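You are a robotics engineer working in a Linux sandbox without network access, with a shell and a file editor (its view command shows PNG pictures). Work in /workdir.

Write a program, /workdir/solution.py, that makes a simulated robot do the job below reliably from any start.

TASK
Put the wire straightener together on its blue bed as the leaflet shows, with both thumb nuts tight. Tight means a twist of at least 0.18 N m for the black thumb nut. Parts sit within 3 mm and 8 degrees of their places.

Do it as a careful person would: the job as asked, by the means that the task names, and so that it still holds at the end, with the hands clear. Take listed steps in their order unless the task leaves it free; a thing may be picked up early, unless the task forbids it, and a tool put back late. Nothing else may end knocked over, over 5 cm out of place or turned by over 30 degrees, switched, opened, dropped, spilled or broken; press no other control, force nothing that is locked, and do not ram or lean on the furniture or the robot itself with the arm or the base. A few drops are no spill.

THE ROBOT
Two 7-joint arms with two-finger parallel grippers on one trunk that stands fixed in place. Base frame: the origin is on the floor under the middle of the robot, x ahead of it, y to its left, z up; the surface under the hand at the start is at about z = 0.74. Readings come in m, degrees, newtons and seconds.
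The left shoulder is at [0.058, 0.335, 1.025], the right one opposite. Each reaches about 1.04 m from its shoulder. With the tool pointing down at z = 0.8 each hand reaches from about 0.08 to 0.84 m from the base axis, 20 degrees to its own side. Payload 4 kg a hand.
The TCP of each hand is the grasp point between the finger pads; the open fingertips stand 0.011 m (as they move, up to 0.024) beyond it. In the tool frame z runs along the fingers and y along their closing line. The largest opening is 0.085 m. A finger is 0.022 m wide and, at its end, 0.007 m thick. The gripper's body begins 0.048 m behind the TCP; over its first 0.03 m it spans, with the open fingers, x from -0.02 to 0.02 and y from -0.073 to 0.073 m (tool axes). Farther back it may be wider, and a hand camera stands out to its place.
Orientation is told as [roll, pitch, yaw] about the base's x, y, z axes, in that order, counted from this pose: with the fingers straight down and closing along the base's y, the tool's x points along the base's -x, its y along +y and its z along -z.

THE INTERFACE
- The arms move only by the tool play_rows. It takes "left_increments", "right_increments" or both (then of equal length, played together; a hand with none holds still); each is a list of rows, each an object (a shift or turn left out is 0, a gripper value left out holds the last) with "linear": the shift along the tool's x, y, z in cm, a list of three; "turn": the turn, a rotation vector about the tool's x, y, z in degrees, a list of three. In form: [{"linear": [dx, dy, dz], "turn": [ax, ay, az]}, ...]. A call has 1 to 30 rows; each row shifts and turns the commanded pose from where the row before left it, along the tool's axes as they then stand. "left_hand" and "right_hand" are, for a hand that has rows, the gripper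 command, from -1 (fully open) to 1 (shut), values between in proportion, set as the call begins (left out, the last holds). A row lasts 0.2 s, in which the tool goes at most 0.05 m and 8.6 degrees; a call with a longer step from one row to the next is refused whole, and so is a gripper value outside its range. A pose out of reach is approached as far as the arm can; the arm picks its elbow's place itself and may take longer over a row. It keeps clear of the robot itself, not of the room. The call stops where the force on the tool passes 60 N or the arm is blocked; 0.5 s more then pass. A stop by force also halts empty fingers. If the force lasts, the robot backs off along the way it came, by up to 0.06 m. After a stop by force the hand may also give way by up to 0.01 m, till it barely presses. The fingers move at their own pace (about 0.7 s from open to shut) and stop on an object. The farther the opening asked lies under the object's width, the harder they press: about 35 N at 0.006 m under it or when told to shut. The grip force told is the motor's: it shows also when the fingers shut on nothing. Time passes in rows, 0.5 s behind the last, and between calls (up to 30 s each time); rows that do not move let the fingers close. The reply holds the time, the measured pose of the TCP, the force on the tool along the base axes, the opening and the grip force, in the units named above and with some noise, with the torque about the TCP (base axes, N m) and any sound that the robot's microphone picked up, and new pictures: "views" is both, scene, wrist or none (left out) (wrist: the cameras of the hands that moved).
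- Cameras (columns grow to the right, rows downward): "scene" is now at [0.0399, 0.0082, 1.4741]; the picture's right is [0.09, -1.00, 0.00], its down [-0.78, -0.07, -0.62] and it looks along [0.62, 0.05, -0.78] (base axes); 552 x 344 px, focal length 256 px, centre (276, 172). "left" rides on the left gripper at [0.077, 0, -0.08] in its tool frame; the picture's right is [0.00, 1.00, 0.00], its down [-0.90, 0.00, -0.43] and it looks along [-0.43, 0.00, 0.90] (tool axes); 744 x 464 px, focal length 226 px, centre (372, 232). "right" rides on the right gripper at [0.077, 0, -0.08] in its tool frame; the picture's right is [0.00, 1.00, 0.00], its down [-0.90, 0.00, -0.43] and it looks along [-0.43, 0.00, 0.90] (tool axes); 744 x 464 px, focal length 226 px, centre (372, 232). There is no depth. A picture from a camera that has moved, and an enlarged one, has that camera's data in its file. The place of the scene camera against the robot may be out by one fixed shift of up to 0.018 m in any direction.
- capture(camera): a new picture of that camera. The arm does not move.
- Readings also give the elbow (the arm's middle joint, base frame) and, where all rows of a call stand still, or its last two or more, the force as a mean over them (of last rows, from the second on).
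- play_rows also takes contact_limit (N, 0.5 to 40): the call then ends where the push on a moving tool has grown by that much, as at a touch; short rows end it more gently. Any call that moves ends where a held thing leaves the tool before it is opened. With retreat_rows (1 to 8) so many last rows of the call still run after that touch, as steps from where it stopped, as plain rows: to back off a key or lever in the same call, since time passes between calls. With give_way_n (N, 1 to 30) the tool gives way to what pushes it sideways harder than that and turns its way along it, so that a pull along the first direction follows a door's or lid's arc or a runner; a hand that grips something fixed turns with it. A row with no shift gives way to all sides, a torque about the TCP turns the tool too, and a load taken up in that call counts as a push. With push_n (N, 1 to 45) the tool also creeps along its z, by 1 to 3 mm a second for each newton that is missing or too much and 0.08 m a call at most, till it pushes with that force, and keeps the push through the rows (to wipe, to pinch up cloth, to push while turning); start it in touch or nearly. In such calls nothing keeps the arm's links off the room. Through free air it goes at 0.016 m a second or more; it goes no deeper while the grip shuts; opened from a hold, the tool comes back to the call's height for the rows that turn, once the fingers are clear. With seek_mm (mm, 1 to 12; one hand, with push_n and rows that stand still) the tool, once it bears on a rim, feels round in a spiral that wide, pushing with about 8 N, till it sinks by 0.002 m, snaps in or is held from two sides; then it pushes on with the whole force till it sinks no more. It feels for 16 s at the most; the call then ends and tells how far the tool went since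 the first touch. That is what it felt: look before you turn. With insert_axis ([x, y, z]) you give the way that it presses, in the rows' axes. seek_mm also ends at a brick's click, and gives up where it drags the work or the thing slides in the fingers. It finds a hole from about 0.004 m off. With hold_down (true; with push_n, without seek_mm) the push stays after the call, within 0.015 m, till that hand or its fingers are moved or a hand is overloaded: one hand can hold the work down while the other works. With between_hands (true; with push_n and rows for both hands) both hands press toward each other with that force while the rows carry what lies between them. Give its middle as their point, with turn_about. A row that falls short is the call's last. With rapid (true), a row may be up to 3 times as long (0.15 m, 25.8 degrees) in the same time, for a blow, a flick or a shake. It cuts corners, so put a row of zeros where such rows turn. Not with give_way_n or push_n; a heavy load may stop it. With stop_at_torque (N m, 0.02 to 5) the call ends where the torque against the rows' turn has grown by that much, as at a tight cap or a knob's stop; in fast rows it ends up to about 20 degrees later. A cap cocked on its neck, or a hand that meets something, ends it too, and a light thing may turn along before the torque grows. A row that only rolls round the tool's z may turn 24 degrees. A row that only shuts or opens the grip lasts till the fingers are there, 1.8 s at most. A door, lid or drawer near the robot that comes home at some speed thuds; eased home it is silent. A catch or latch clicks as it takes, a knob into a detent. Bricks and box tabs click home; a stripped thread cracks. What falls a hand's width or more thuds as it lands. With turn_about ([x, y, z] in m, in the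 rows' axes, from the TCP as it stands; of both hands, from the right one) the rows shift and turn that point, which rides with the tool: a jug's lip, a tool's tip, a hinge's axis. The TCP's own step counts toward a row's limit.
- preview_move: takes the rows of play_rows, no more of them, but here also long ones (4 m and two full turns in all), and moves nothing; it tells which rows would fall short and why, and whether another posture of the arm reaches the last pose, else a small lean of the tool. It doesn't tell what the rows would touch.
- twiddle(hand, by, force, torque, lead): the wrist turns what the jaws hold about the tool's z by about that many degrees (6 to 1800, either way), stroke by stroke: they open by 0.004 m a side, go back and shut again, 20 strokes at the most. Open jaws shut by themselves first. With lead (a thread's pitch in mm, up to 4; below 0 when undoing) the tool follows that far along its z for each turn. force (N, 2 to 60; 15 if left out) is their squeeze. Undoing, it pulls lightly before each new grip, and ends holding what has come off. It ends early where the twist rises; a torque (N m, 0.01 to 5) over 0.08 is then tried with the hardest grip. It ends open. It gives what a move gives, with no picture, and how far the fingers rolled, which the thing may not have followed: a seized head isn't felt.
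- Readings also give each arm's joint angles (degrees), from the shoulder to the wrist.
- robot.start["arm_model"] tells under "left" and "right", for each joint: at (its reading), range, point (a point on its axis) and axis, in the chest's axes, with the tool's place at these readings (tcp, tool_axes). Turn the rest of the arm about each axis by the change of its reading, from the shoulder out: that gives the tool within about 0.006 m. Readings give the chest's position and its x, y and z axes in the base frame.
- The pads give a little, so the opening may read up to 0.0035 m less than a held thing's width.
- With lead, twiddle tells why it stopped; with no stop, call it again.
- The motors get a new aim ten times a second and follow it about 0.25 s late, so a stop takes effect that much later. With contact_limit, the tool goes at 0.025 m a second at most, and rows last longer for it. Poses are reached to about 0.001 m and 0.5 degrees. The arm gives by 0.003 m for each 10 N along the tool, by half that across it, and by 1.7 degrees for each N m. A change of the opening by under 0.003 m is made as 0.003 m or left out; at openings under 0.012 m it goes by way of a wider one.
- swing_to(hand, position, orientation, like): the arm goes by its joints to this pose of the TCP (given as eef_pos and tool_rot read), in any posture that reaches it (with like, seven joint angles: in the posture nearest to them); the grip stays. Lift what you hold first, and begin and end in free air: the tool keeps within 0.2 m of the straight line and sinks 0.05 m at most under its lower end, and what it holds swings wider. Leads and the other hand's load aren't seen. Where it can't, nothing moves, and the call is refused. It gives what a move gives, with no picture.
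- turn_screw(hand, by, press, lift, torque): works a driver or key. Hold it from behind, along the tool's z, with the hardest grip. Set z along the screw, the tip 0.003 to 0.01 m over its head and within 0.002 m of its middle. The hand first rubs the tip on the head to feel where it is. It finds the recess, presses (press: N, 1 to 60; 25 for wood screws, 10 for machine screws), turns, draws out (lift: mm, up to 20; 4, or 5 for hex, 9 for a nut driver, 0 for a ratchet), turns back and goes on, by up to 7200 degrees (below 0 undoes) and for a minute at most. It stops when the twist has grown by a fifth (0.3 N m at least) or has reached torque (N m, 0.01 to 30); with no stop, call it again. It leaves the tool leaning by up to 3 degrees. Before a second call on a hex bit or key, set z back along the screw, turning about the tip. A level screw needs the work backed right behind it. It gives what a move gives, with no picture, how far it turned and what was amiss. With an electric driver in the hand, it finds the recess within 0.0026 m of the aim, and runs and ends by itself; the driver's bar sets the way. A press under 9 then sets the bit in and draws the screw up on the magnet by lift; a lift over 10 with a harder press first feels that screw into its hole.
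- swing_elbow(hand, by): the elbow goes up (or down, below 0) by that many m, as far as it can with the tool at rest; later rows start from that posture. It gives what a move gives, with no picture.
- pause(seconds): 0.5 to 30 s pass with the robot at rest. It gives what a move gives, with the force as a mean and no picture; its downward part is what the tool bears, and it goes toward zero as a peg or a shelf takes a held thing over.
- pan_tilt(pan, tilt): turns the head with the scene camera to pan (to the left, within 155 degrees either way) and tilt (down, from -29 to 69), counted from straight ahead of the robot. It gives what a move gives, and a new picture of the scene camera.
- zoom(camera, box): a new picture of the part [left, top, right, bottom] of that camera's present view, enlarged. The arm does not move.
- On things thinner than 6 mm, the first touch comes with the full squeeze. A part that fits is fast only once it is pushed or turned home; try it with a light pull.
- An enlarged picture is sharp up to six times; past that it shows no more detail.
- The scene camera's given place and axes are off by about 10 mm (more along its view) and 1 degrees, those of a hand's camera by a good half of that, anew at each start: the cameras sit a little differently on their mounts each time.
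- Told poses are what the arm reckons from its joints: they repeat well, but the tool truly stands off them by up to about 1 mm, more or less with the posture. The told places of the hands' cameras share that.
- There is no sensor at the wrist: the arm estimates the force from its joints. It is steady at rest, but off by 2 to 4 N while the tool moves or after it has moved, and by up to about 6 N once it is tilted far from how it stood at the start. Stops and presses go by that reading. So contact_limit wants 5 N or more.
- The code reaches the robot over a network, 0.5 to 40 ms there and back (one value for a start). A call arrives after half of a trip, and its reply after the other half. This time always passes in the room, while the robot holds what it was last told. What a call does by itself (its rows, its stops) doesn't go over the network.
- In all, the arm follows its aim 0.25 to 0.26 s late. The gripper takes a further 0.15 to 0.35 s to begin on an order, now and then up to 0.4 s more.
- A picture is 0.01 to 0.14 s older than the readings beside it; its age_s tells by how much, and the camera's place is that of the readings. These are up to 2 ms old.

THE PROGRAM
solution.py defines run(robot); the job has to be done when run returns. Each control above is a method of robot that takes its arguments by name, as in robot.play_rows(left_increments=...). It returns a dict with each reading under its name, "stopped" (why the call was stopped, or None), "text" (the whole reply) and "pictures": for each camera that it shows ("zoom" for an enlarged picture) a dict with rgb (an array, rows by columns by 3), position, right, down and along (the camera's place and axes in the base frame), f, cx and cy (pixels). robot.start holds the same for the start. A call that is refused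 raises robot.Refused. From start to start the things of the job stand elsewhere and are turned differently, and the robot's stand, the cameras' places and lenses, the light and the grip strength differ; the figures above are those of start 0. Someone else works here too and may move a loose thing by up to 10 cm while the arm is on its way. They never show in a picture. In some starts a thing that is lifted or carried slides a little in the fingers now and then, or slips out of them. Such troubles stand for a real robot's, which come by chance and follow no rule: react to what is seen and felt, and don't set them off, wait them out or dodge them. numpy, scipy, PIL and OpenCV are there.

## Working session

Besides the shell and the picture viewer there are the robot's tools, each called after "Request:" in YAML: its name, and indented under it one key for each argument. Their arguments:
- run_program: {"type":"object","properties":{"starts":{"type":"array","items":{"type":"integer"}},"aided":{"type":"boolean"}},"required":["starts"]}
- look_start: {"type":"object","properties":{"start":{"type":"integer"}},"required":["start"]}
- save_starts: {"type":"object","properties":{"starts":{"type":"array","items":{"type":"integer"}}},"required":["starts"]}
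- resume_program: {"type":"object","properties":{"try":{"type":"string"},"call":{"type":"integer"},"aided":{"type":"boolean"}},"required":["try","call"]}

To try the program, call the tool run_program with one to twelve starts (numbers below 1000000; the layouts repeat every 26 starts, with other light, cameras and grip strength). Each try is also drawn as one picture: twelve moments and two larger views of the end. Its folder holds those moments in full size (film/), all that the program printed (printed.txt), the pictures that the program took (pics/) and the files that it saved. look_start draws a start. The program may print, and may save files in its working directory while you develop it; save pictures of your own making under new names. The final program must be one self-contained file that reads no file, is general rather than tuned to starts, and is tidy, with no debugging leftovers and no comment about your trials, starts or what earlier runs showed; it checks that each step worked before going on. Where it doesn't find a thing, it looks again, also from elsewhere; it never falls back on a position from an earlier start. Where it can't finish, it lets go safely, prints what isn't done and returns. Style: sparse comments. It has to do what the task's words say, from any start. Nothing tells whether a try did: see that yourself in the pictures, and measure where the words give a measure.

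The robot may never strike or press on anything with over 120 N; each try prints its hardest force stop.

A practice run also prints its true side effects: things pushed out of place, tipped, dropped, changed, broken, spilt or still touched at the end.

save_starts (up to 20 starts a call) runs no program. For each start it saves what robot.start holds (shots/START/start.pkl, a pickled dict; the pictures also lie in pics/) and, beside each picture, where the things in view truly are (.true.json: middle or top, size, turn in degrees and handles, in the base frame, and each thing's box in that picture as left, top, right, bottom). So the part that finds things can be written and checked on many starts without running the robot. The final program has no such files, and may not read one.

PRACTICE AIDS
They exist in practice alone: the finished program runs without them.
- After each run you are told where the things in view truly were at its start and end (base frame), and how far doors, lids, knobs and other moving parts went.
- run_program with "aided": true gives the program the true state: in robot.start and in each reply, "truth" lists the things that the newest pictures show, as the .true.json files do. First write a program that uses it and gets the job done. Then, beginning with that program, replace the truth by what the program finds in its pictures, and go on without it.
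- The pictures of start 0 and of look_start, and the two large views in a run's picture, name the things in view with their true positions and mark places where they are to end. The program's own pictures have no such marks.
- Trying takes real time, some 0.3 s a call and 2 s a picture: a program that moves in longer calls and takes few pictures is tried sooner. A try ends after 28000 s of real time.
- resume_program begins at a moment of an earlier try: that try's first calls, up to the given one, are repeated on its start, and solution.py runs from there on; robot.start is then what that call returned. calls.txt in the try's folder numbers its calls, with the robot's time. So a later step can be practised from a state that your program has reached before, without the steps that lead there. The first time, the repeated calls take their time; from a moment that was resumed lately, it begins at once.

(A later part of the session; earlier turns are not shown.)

View /tmp/m.png

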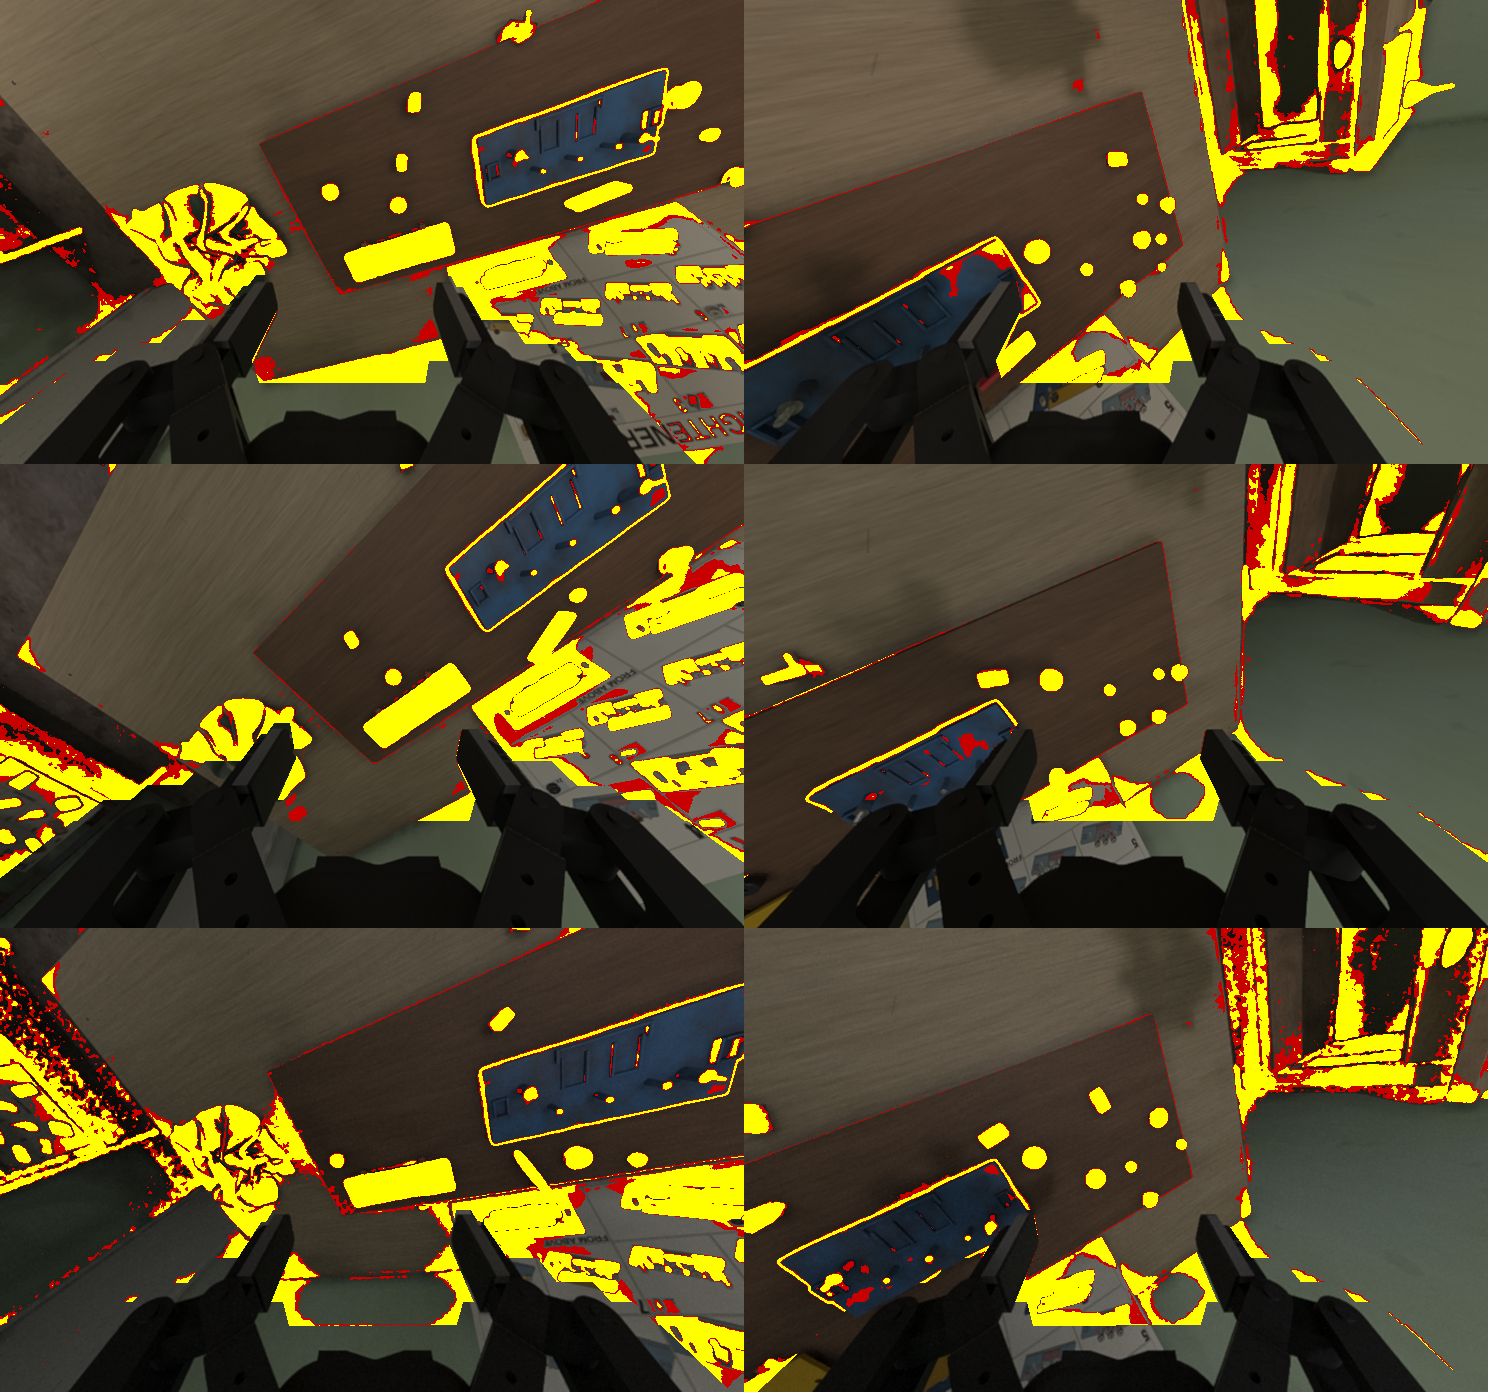

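```bash
cd /workdir && ls -la . src dev && wc -l src/*.py && cat build.sh && cat src/a_geom.py
```

```text
.:
total 80
drwxr-xr-x  8 agent agent  4096 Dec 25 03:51 .
drwxr-xr-x 22 root  root   4096 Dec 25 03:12 ..
-rwxr-xr-x  1 agent agent   111 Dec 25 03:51 build.sh
drwxr-xr-x  2 agent agent  4096 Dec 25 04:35 dev
drwxr-xr-x  2 agent agent  4096 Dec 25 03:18 pics
drwxr-xr-x 23 agent agent  4096 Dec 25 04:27 runs
drwxr-xr-x 15 agent agent  4096 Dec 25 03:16 shots
-rw-r--r--  1 agent agent 42022 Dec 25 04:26 solution.py
drwxr-xr-x  2 agent agent  4096 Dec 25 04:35 src
drwxr-xr-x  3 agent agent  4096 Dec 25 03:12 start0

dev:
total 96
drwxr-xr-x 2 agent agent 4096 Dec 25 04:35 .
drwxr-xr-x 8 agent agent 4096 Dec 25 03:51 ..
-rw-r--r-- 1 agent agent 2270 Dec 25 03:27 ba.py
-rw-r--r-- 1 agent agent  832 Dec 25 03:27 ba5.npy
-rw-r--r-- 1 agent agent 2020 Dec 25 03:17 base0.py
-rw-r--r-- 1 agent agent 1232 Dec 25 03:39 bed.pk
-rw-r--r-- 1 agent agent  590 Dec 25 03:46 chroma.py
-rw-r--r-- 1 agent agent  569 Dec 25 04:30 data.py
-rw-r--r-- 1 agent agent 1113 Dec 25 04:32 e1.py
-rw-r--r-- 1 agent agent 1600 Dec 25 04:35 e2.py
-rw-r--r-- 1 agent agent 3970 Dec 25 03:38 fitlib.py
-rw-r--r-- 1 agent agent  184 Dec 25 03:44 mL.npy
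-rw-r--r-- 1 agent agent 2568 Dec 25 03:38 mbed.py
-rw-r--r-- 1 agent agent 1510 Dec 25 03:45 mgrip.py
-rw-r--r-- 1 agent agent  692 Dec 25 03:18 mont.py
-rw-r--r-- 1 agent agent 4048 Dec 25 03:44 mparts.py
-rw-r--r-- 1 agent agent 1628 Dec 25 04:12 off.py
-rw-r--r-- 1 agent agent 1363 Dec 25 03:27 ortho.py
-rw-r--r-- 1 agent agent 2295 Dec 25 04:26 t_data.py
-rw-r--r-- 1 agent agent 1178 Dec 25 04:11 t_look.py
-rw-r--r-- 1 agent agent 2872 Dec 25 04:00 t_mech.py
-rw-r--r-- 1 agent agent 2787 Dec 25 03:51 t_survey.py
-rw-r--r-- 1 agent agent  358 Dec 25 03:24 util.py
-rw-r--r-- 1 agent agent 1618 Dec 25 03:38 xsec.py

src:
total 60
drwxr-xr-x 2 agent agent  4096 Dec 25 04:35 .
drwxr-xr-x 8 agent agent  4096 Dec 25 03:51 ..
-rw-r--r-- 1 agent agent  6806 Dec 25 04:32 a_geom.py
-rw-r--r-- 1 agent agent  6724 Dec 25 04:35 b_shapes.py
-rw-r--r-- 1 agent agent 11004 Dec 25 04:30 c_vision.py
-rw-r--r-- 1 agent agent  3069 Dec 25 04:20 d_terrain.py
-rw-r--r-- 1 agent agent  8832 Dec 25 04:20 e_arm.py
-rw-r--r-- 1 agent agent  1936 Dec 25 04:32 f_find.py
-rw-r--r-- 1 agent agent  3777 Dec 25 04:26 h_job.py
  180 src/a_geom.py
  156 src/b_shapes.py
  220 src/c_vision.py
   63 src/d_terrain.py
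  172 src/e_arm.py
   41 src/f_find.py
   95 src/h_job.py
  927 total
#!/bin/bash
cd /workdir; cat "$@" > solution.py; python3 -c "import ast;ast.parse(open('solution.py').read())"
"""Assembles the wire straightener on its blue bed, step by step as the leaflet shows.

Poses are 4x4 matrices in metres; the shapes of the parts are written in millimetres.
"""
import functools
import itertools

import cv2
import numpy as np
from scipy.optimize import least_squares
from scipy.spatial.transform import Rotation

MM = 1e-3
DEG = np.pi / 180
EX, EY, EZ = np.eye(3)
HANDS = ("left", "right")


# ---------------------------------------------------------------- geometry

def rot(vector):
    return cv2.Rodrigues(np.asarray(vector, float))[0]


def rotvec(matrix):
    return Rotation.from_matrix(matrix[:3, :3]).as_rotvec()


def pose(position=(0, 0, 0), rotation=None):
    out = np.eye(4)
    out[:3, 3] = position
    if rotation is not None:
        out[:3, :3] = rotation
    return out


def inv(a):
    return pose(-a[:3, :3].T @ a[:3, 3], a[:3, :3].T)


def apply(a, points):
    return np.asarray(points, float) @ a[:3, :3].T + a[:3, 3]


def shifted(a, offset):
    return pose(a[:3, 3] + offset, a[:3, :3])


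def nudged(a, twist):
    """Shifts a pose by twist[:3] and turns it by twist[3:] about its own origin."""
    return pose(a[:3, 3] + twist[:3], rot(twist[3:6]) @ a[:3, :3])


def about(a, point, rotation):
    """Turns a pose about a point."""
    return pose(point + rotation @ (a[:3, 3] - point), rotation @ a[:3, :3])


def unit(v):
    return v / (np.linalg.norm(v, axis=-1, keepdims=True) + 1e-12)


def angle(a, b):
    return np.arccos(np.clip((unit(a) * unit(b)).sum(-1), -1, 1))


def turn_between(a, b):
    return np.arccos(np.clip(((a[..., :3, :3] * b[..., :3, :3]).sum((-1, -2)) - 1) / 2, -1, 1))


def align(a, b):
    """The least rotation that takes direction a to direction b."""
    axis = np.cross(a, b)
    if np.linalg.norm(axis) < 1e-6:
        axis = np.cross(a, EX if abs(unit(a)[0]) < 0.9 else EY)
    return rot(unit(axis) * angle(a, b))


def wrap(a):
    return (a + np.pi) % (2 * np.pi) - np.pi


# ---------------------------------------------------------------- shapes

class Shape:
    """A solid of boxes and upright cylinders, with the edges that a camera can see on it."""

    def __init__(self, spacing=1.5):
        self.spacing = spacing
        self.boxes = np.zeros((0, 6))
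        self.cylinders = np.zeros((0, 5))
        self.barrels = np.zeros((0, 4))
        self.points = np.zeros((0, 3))
        self.tangents = np.zeros((0, 3))
        self.pieces = []

    def hull(self):
        return np.vstack(self.pieces)

    def middle(self):
        return (self.hull.min(0) + self.hull.max(0)) / 2

    def radius(self):
        return np.linalg.norm(self.hull - self.middle, axis=1).max()

    def _steps(self, length, least=2):
        n = max(least, int(round(length / self.spacing)))
        return (np.arange(n) + 0.5) / n

    def _edge(self, points, tangents):
        self.points = np.vstack([self.points, points * MM])
        self.tangents = np.vstack([self.tangents, np.broadcast_to(tangents, points.shape)])

    def line(self, a, b):
        a, b = np.array(a, float), np.array(b, float)
        self._edge(a + np.outer(0.04 + 0.92 * self._steps(np.linalg.norm(b - a)), b - a), unit(b - a))

    def ring(self, centre, radius, u=EX, v=EY):
        t = 2 * np.pi * self._steps(2 * np.pi * radius, 16)[:, None]
        self._edge(centre + radius * (np.cos(t) * u + np.sin(t) * v), np.cos(t) * v - np.sin(t) * u)

    def box(self, a, b, edges=True, round_off=0.0):
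        low, high = np.minimum(a, b) + round_off, np.maximum(a, b) - round_off
        self.boxes = np.vstack([self.boxes, np.r_[low + high, high - low] * MM / 2])
        corners = np.array(list(itertools.product(*zip(low, high))), float)
        self.pieces.append(corners * MM)
        for p, q in itertools.combinations(corners, 2):
            if edges and np.count_nonzero(p - q) == 1:
                self.line(p, q)

    def cylinder(self, x, y, radius, bottom, top, sides=True):
        self.cylinders = np.vstack([self.cylinders, np.array([x, y, radius, bottom, top]) * MM])
        t = np.arange(48) * np.pi / 12
        self.pieces.append(np.c_[x + radius * np.cos(t), y + radius * np.sin(t), np.repeat([bottom, top], 24)] * MM)
        if sides:
            z = bottom + (top - bottom) * self._steps(top - bottom)
            self.barrels = np.vstack([self.barrels, np.c_[x + 0 * z, y + 0 * z, z, radius + 0 * z] * MM])

    def hides(self, points, eye, grow):
        """Which lines of sight from the points to the eye pass through the solid, grown by a margin."""
        p, d = points[:, None], (eye - points)[:, None] + 1e-12
        half = self.boxes[:, 3:] + grow
        a, b = (self.boxes[:, :3] - half - p) / d, (self.boxes[:, :3] + half - p) / d
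        hidden = (np.maximum(np.minimum(a, b).max(2), 0) < np.minimum(np.maximum(a, b).min(2), 1)).any(1)
        c = self.cylinders
        if len(c):
            off, flat = p[..., :2] - c[:, :2], d[..., :2]
            square = (flat ** 2).sum(2)
            mid = -(off * flat).sum(2) / square
            span = np.sqrt(np.maximum(mid ** 2 - ((off ** 2).sum(2) - (c[:, 2] + grow) ** 2) / square, 0))
            a, b = (c[:, 3] - grow - p[..., 2]) / d[..., 2], (c[:, 4] + grow - p[..., 2]) / d[..., 2]
            enter = np.maximum(np.maximum(mid - span, np.minimum(a, b)), 0)
            hidden |= (enter < np.minimum(np.minimum(mid + span, np.maximum(a, b)), 1)).any(1)
        return hidden

    def edges(self, eye):
        """Points on all edges and on the outlines of the cylinders as seen from the eye, with their tangents."""
        b = self.barrels
        toward = eye[:2] - b[:, :2]
        lean = np.arccos(np.minimum(b[:, 3] / (np.linalg.norm(toward, axis=1) + 1e-9), 1))
        t = np.arctan2(toward[:, 1], toward[:, 0])
        sides = [b[:, :3] + b[:, 3:] * np.c_[np.cos(a), np.sin(a), 0 * a] for a in (t - lean, t + lean)]
        return np.vstack([self.points] + sides), np.vstack([self.tangents, np.tile(EZ, (2 * len(b), 1))])

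    def shows(self, points, tangents, eye):
        return ~self.hides(points, eye, -0.06 * MM) & (np.abs((unit(eye - points) * tangents).sum(1)) < 0.95)

    def distance(self, points):
        p, c = points[:, None], self.cylinders
        round_gap = np.stack([np.linalg.norm(p[..., :2] - c[:, :2], axis=2) - c[:, 2],
                              np.maximum(c[:, 3] - p[..., 2], p[..., 2] - c[:, 4])], 2)
        best = np.full(len(points), np.inf)
        for gap in (np.abs(p - self.boxes[:, :3]) - self.boxes[:, 3:], round_gap):
            if gap.size:
                signed = np.linalg.norm(np.maximum(gap, 0), axis=2) + np.minimum(gap.max(2), 0)
                best = np.minimum(best, signed.min(1))
        return best
```

```bash
cd /workdir && cat src/b_shapes.py src/c_vision.py
```

```text
def add_pin(shape, x, y, radius, bottom, top, chamfer):
    shape.cylinder(x, y, radius, bottom, top - chamfer)
    shape.cylinder(x, y, radius - chamfer, top - chamfer, top, sides=False)
    for z, r in ((top, radius - chamfer), (top - chamfer, radius), (bottom, radius)):
        shape.ring((x, y, z), r)


def add_wall(shape, a, b, outward, thickness, height, chamfer):
    a, b, outward = (np.r_[v, 0.0] for v in (a, b, outward))
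    shape.box(a, b + outward * thickness + EZ * (height - chamfer), edges=False)
    shape.box(a + outward * chamfer, b + outward * thickness + EZ * height, edges=False)
    for out, z in ((0, 0), (0, height - chamfer), (chamfer, height), (thickness, height), (thickness, 0)):
        shape.line(a + outward * out + EZ * z, b + outward * out + EZ * z)


def add_bush(shape, radius, bottom, top, bore, ends=(-1, 1), chamfer=0.6):
    """A chamfered disc on the z axis, with the mouth of its bore at the given ends."""
    shape.cylinder(0, 0, radius, bottom + chamfer, top - chamfer)
    shape.cylinder(0, 0, radius - chamfer, bottom, top, sides=False)
    for end, z in ((-1, bottom), (1, top)):
        shape.ring((0, 0, z - end * chamfer), radius)
        if end in ends:
            shape.ring((0, 0, z), radius - chamfer)
            shape.ring((0, 0, z - 0.05 * end * chamfer), bore)


BOARD_SIZE, BED_SIZE = np.array([320, 880, 18]), np.array([112, 250, 17.5])
PINS = [(17, -50), (17, 0), (17, 50)]
POSTS = [(-17, -81), (17, 81)]
POST_TOP, STUD_TOP = 26.5, 42.5


def bed_shape():
    """The bed's frame lies in the middle of its top face; x points from the bar's slot to the fixed pins."""
    s = Shape(3)
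    s.box(BED_SIZE * (-0.5, -0.5, -1), BED_SIZE * (0.5, 0.5, 0), round_off=0.35)
    for x, y in PINS:
        add_pin(s, x, y, 3.97, 0, 26.1, 1.2)
    for x, y in POSTS:
        s.cylinder(x, y, 6.97, 0, POST_TOP)
        s.cylinder(x, y, 3, POST_TOP, STUD_TOP - 1)
        for z, r in ((0, 6.97), (POST_TOP, 6.97), (STUD_TOP, 2)):
            s.ring((x, y, z), r)
    for side, j in itertools.product((-1, 1), repeat=2):
        add_wall(s, (-41.3, 25 * side + 10.45 * j), (-4.7, 25 * side + 10.45 * j), (0, j), 3.1, 5, 1)
        add_wall(s, (-10.3, 110 * side + 6.35 * j), (10.3, 110 * side + 6.35 * j), (0, j), 3.1, 9, 1.2)
        add_wall(s, (10.3 * j, 110 * side - 6.35), (10.3 * j, 110 * side + 6.35), (j, 0), 3.1, 9, 1.2)
    for side in (-1, 1):
        add_wall(s, (-4.7, 25 * side - 10.45), (-4.7, 25 * side + 10.45), (1, 0), 3.1, 5, 1)
        add_wall(s, (-49.2, 40.45 * side), (-37.6, 40.45 * side), (0, side), 4.05, 6, 1)
    add_wall(s, (-49.2, -40.45), (-49.2, 40.45), (-1, 0), 4.05, 6, 1)
    return s


def part_shapes():
    """Each part's frame lies in the middle of its underside, with z up as it is fitted."""
    s = {name: Shape(1.2) for name in ("block", "spacer", "roller", "guide", "nut")}
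    s.update(bar=Shape(2.5), plate=Shape(4))
    s["block"].box((-18, -10, 0), (18, 10, 10), round_off=0.22)
    add_pin(s["block"], 6.2, 0, 3.97, 9.8, 26, 1.2)
    s["bar"].box((-3.5, -40, 0), (3.5, 40, 26), round_off=0.12)
    add_bush(s["spacer"], 7.97, 0, 10, 4.55)
    add_bush(s["roller"], 15.95, 0, 5, 4.55, ends=(-1,))
    add_bush(s["roller"], 15.95, 9, 14, 4.55, ends=(1,))
    s["roller"].cylinder(0, 0, 13.5, 5, 9, sides=False)
    s["guide"].box((-10, -6, 0), (10, 6, 30), round_off=0.22)
    add_bush(s["nut"], 12.96, 3.6, 16, 3.6, ends=(1,))
    add_bush(s["nut"], 8, 0, 4.2, 3.5, ends=(-1,))
    s["plate"].box((-27.95, -93.9, 0), (27.95, 93.9, 6))
    for side in (-1, 1):
        s["guide"].ring((0, 5.78 * side, 17), 1.9, EX, EZ)
    for (x, y), z in itertools.product(POSTS, (0, 6)):
        s["plate"].ring((x, y, z), 3.65)
    return s


def finger_tip(opening):
    """How far the fingertips stand beyond the TCP (mm) at an opening (mm)."""
    return np.sqrt(57.15 ** 2 - (opening / 2 - 4.9) ** 2) - 32.5


def gripper_shape(opening):
    """The first four boxes are the fingers; the last two hold the camera."""
    s, half, tip = Shape(), opening / 2, finger_tip(opening)
    for x, y0, y1, z0, z1 in ((11, half, half + 7.2, tip - 37.5, tip),
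                              (7.5, half + 7, half + 12.3, tip - 38, tip - 4.5),
                              (19.5, half, half + 14, tip - 52, tip - 37),
                              (14, half + 14, half + 31, tip - 56, tip - 42),
                              (19.5, max(half - 17, 0), min(half + 42, 74), -55, tip - 52)):
        for side in (-1, 1):
            s.box((-x, side * y0, z0), (x, side * y1, z1), edges=False)
    for low, high in (((-20, -74, -100), (20, 74, -48)), ((-60, -21, -124), (-20, 21, -83)),
                      ((-39, -39, -200), (39, 39, -98)), ((36, -14, -126), (96, 14, -84)),
                      ((30, -49, -175), (74, 49, -132))):
        s.box(low, high, edges=False)
    return s


def skin(boxes, spacing):
    points = []
    for box in boxes:
        steps = [np.linspace(-1, 1, int(np.ceil(2 * half / (spacing * MM))) + 1) for half in box[3:]]
        grid = np.stack(np.meshgrid(*steps), -1).reshape(-1, 3)
        points.append(box[:3] + box[3:] * grid[np.abs(grid).max(1) == 1])
    return np.vstack(points)


@functools.cache
def gripper_skin(opening):
    """Points all over the fingers, and over the rest of the gripper."""
    boxes = gripper_shape(opening).boxes
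    return skin(boxes[:4], 5), skin(boxes[4:], 16)


def board_shape():
    s = Shape(8)
    s.box(BOARD_SIZE * (-0.5, -0.5, -1), BOARD_SIZE * (0.5, 0.5, 0))
    return s


SHAPES = dict(part_shapes(), bed=bed_shape(), board=board_shape())

ROUND = ("spacer", "roller", "nut")


@functools.cache
def symmetries(kind):
    """The poses, in a part's own frame, that leave it as it is."""
    turns = range(0, 360, 15 if kind in ROUND else 360 if kind == "block" else 180)
    flips = (0, 180) if kind in ("spacer", "roller", "bar") else (0,)
    return np.array([about(pose(), SHAPES[kind].middle, rot(EZ * turn * DEG) @ rot(EY * flip * DEG))
                     for flip in flips for turn in turns])


class Thing:
    def __init__(self, kind, at, shape=None):
        self.kind, self.at, self.shape = kind, at, shape or SHAPES[kind]

    @property
    def centre(self):
        return apply(self.at, self.shape.middle)

    @property
    def hull(self):
        return apply(self.at, self.shape.hull)

    def hides(self, points, eye, grow=0.5 * MM):
        rays = unit(points - eye)
        off = self.centre - eye
        near = off @ off - (rays @ off) ** 2 < (self.shape.radius + 2 * grow) ** 2
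        if near.any():
            back = inv(self.at)
            near[near] = self.shape.hides(apply(back, points[near]), apply(back, eye), grow)
        return near


# ---------------------------------------------------------------- pictures

def leading(scored, count):
    return sorted(scored, key=lambda entry: -entry[0])[:count]


def best_of(scored):
    return max(scored, key=lambda entry: entry[0], default=(0.0, None))


class Shot:
    """A picture of a hand camera, with the place that it was taken from."""

    def __init__(self, picture, arm):
        u, _, v = np.linalg.svd(np.stack([picture[k] for k in ("right", "down", "along")], 1))
        self.arm, self.told = arm, pose(picture["position"], u @ v)
        self.f, self.principal = picture["f"], np.array([picture["cx"], picture["cy"]]) - 0.5
        self.rgb = np.asarray(picture["rgb"])
        self.size = np.array(self.rgb.shape[1::-1])
        self.tone = cv2.GaussianBlur(np.log(self.rgb.astype(np.float32) + 16), (0, 0), 0.8)
        self.tool = self.told @ inv(arm.bracket)
        self.gripper = Thing("gripper", self.tool, gripper_shape(arm.opening))
        self.gripper.shape.boxes = self.gripper.shape.boxes[:-4]
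        self.gripper.shape.pieces = self.gripper.shape.pieces[:-4]

    @property
    def camera(self):
        return self.told @ self.arm.mount

    @property
    def eye(self):
        return self.camera[:3, 3]

    def project(self, points, camera=None):
        q = apply(inv(self.camera if camera is None else camera), points)
        return q[..., :2] / np.maximum(q[..., 2:], 1e-3) * self.f + self.principal

    def on_level(self, pixels, z):
        flat = (np.asarray(pixels, float) - self.principal) / self.f
        rays = np.concatenate([flat, np.ones_like(flat[..., :1])], -1) @ self.camera[:3, :3].T
        return self.eye + rays * (z - self.eye[2]) / np.minimum(rays[..., 2:], -1e-3)

    def pixel_size(self, point):
        return max(apply(inv(self.camera), point)[2], 0.01) / self.f

    def frames(self, points, border=4):
        uv = self.project(points)
        return ((uv > border) & (uv < self.size - 1 - border)).all(-1)

    def silhouette(self, things):
        mask = np.zeros(self.size[::-1], np.uint8)
        for thing in things:
            for piece in thing.shape.pieces:
                uv = np.clip(self.project(apply(thing.at, piece)), -2e4, 2e4)
                cv2.fillConvexPoly(mask, cv2.convexHull(np.round(uv).astype(np.int32)), 1)
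        return mask

    def outline(self, thing, others=()):
        """The thing's edge points (in its own frame) that are in sight, with their pixels and normals."""
        eye = apply(inv(thing.at), self.eye)
        local, tangents = thing.shape.edges(eye)
        points = apply(thing.at, local)
        seen = self.frames(points)
        seen[seen] = thing.shape.shows(local[seen], tangents[seen], eye)
        for other in (self.gripper, *others):
            if other is not thing:
                seen[seen] = ~other.hides(points[seen], self.eye)
        uv = self.project(points[seen])
        along = unit(self.project(apply(thing.at, local[seen] + 1e-4 * tangents[seen])) - uv)
        return local[seen], uv, along[:, ::-1] * (1, -1)

    def edges_near(self, uv, normals, reach):
        """For each pixel the offset along its normal to the likeliest edge, and how distinct that is (0 to 1)."""
        steps = np.arange(-int(reach) - 3, int(reach) + 4)
        profile = 0
        for aside in range(-2, 3):
            grid = (uv + aside * normals[:, ::-1] * (1, -1))[:, None] + steps[:, None] * normals[:, None]
            profile = profile + cv2.remap(self.tone, grid.astype(np.float32), None, cv2.INTER_LINEAR,
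                                          borderMode=cv2.BORDER_REPLICATE) / 5
        slope = np.linalg.norm(profile[:, 2:] - profile[:, :-2], axis=2) / 2
        before, here, after = slope[:, :-2], slope[:, 1:-1], slope[:, 2:]
        peak = (here >= before) & (here > after)
        merit = peak * here / (here + 0.04) * np.exp(-(steps[2:-2] / reach) ** 2)
        best = np.arange(len(uv)), merit.argmax(1)
        fine = 0.5 * (before - after)[best] / np.minimum((before - 2 * here + after)[best], -1e-6)
        strength = (here * peak)[best] ** 2
        return steps[2:-2][best[1]] + fine * peak[best], strength / (strength + 0.025 ** 2)


def matches(thing, shot, others, reach):
    local, uv, normals = shot.outline(thing, others)
    if not len(local):
        return local, uv, normals, np.zeros(0), 1.0
    pixels = np.clip(reach / shot.pixel_size(thing.centre), 2, 30)
    offsets, weights = shot.edges_near(uv, normals, pixels)
    return local, uv + offsets[:, None] * normals, normals, weights, 0.3 * pixels


def agreement(thing, shots, others=()):
    """The share of the thing's edges in sight that the pictures show where they should be."""
    scores = [np.zeros(0)]
    for shot in shots:
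        local, targets, normals, weights, _ = matches(thing, shot, others, 0.5 * MM)
        miss = ((shot.project(apply(thing.at, local)) - targets) * normals).sum(1)
        scores.append(weights * np.exp(-(miss / max(0.45 * MM / shot.pixel_size(thing.centre), 1.3)) ** 2))
    scores = np.concatenate(scores)
    return scores.sum() / (len(scores) + 3)


def refine(thing, shots, slack, others=(), reaches=(2, 1.2, 0.7, 0.4), axes=np.eye(3)):
    """Pulls a thing's pose onto the edges in the pictures.

    slack holds how far it may be from its present pose: three shifts (mm) and three turns (degrees) on the axes.
    """
    start, first = thing.centre, thing.at[:3, :3]
    frame = np.kron(np.eye(2), axes)
    stiffness = frame @ np.diag((np.array(slack) * np.repeat([MM, DEG], 3)) ** -2.0) @ frame.T
    for reach in reaches:
        found = [matches(thing, shot, others, reach * MM) for shot in shots]
        for _ in range(3):
            normal = stiffness.copy()
            gradient = stiffness @ np.r_[thing.centre - start, rotvec(thing.at[:3, :3] @ first.T)]
            for shot, (local, targets, normals, weights, spread) in zip(shots, found):
                points, camera = apply(thing.at, local), shot.camera
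                q = apply(inv(camera), points)
                miss = ((shot.project(points) - targets) * normals).sum(1)
                pull = np.c_[normals, -(normals * q[:, :2]).sum(1) / q[:, 2]] * shot.f / q[:, 2:] @ camera[:3, :3].T
                rows = np.c_[pull, np.cross(points - thing.centre, pull)]
                trust = 0.25 * weights / (spread ** 2 + miss ** 2)
                normal += rows.T @ (trust[:, None] * rows)
                gradient += rows.T @ (trust * miss)
            step = -np.linalg.solve(normal, gradient)
            thing.at = shifted(about(thing.at, thing.centre, rot(step[3:])), step[:3])
    return agreement(thing, shots, others)


class EdgeMap:
    """A coarse map of a picture's edges by direction, to try many poses of a thing quickly."""

    def __init__(self, shot, near, grain, search):
        self.shot = shot
        self.scale = min(1.0, shot.pixel_size(near) / grain)
        self.search = int(np.ceil(search / shot.pixel_size(near) * self.scale))
        small = cv2.resize(shot.tone, None, fx=self.scale, fy=self.scale, interpolation=cv2.INTER_AREA)
        gx, gy = cv2.Sobel(small, -1, 1, 0) / 8, cv2.Sobel(small, -1, 0, 1) / 8
        whole = (gx ** 2 + gy ** 2).sum(2) + 1e-9
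        maps = []
        for a in np.arange(8) * np.pi / 8:
            power = ((gx * np.cos(a) + gy * np.sin(a)) ** 2).sum(2)
            maps.append(cv2.GaussianBlur((power / whole) ** 3 * power / (power + 0.05 ** 2), (0, 0), 0.7))
        self.maps = np.pad(np.array(maps, np.float32), ((0, 0), *[(self.search + 1,) * 2] * 2))

    def slide(self, thing, others=()):
        """Shifts a thing on its level to where its edges fit best, and tells how well."""
        _, uv, normals = self.shot.outline(thing, others)
        bins = np.round(np.arctan2(normals[:, 1], normals[:, 0]) * 8 / np.pi).astype(int) % 8
        corner = np.round((uv + 0.5) * self.scale + 0.5).astype(int)
        side = 2 * self.search + 1
        windows = np.lib.stride_tricks.sliding_window_view(self.maps, (side, side), (1, 2))
        total = windows[bins, corner[:, 1], corner[:, 0]].sum(0) / (len(uv) + 3)
        row, column = np.unravel_index(total.argmax(), total.shape)
        centre = thing.centre
        pixel = self.shot.project(centre) + (np.array([column, row]) - self.search) / self.scale
        thing.at = shifted(thing.at, self.shot.on_level(pixel, centre[2]) - centre)
        return total.max()


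def calibrate(arm, sightings, bed):
    """Finds how the camera sits on the hand, and where the bed is, from shots with their matches on the bed."""
    slack = np.r_[[8 * MM] * 3, [0.8 * DEG] * 3, [20 * MM] * 3, [5 * DEG] * 3,
                  ([0.25 * MM] * 3 + [0.04 * DEG] * 3) * len(sightings)]

    def unpack(x):
        v = (x * slack).reshape(-1, 6)
        return pose(v[0, :3], rot(v[0, 3:])), nudged(bed, v[1]), v[2:]

    def misses(x, robust):
        mount, at, errors = unpack(x)
        out = [x, at[:2, 2] / (0.15 * DEG)]
        for error, (shot, (local, targets, normals, weights, spread)) in zip(errors, sightings):
            seen = shot.project(apply(at, local), nudged(shot.told @ mount, error))
            miss = ((seen - targets) * normals).sum(1) / spread
            out.append(0.5 * weights * (np.sign(miss) * np.sqrt(np.log1p(miss ** 2)) if robust else miss))
        return np.concatenate(out)

    x = np.zeros(len(slack))
    for robust in (False, True):
        x = least_squares(misses, x, args=(robust,), max_nfev=15).x
    arm.mount, bed, _ = unpack(x)
    return bed


def warmth(shot):
    """Red over blue, which hardly changes in shadow: wood is warm, steel and plastic are not."""
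    return shot.tone[..., 0] - shot.tone[..., 2]


def lock_bed(shot, guess):
    """Fits the bed to one picture from a rough pose; gives how well it agrees, and the bed."""
    centre = guess[:3, 3]
    edges, tries = EdgeMap(shot, centre, 1.6 * MM, 30 * MM), []
    for turn, closer in itertools.product((-2, 0, 2), np.linspace(-0.09, 0.09, 9)):
        bed = Thing("bed", shifted(about(guess, centre, rot(EZ * turn * DEG)), (shot.eye - centre) * closer))
        edges.slide(bed)
        tries.append((edges.slide(bed), bed))
    reaches = (4, 3, 2, 1.5, 1, 0.7, 0.4)
    return best_of((refine(bed, [shot], (9, 9, 9, 2, 2, 2), (), reaches), bed) for _, bed in leading(tries, 3))


def sight_bed(shot, level):
    """Looks for the bed in the largest blue patch."""
    blue = cv2.morphologyEx((warmth(shot) < -0.15).astype(np.uint8), cv2.MORPH_OPEN, np.ones((3, 3)))
    contour = max(cv2.findContours(blue, cv2.RETR_EXTERNAL, cv2.CHAIN_APPROX_NONE)[0], key=cv2.contourArea, default=None)
    if contour is None or cv2.contourArea(contour) < 3000:
        return 0.0, None
    centre, size, turn = cv2.minAreaRect(shot.on_level(contour[:, 0], level)[:, :2].astype(np.float32))
    yaws = (turn + 90 * (size[0] > size[1]) + np.array([0, 180])) * DEG
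    return best_of(lock_bed(shot, pose((*centre, level), rot(EZ * yaw))) for yaw in yaws)
```

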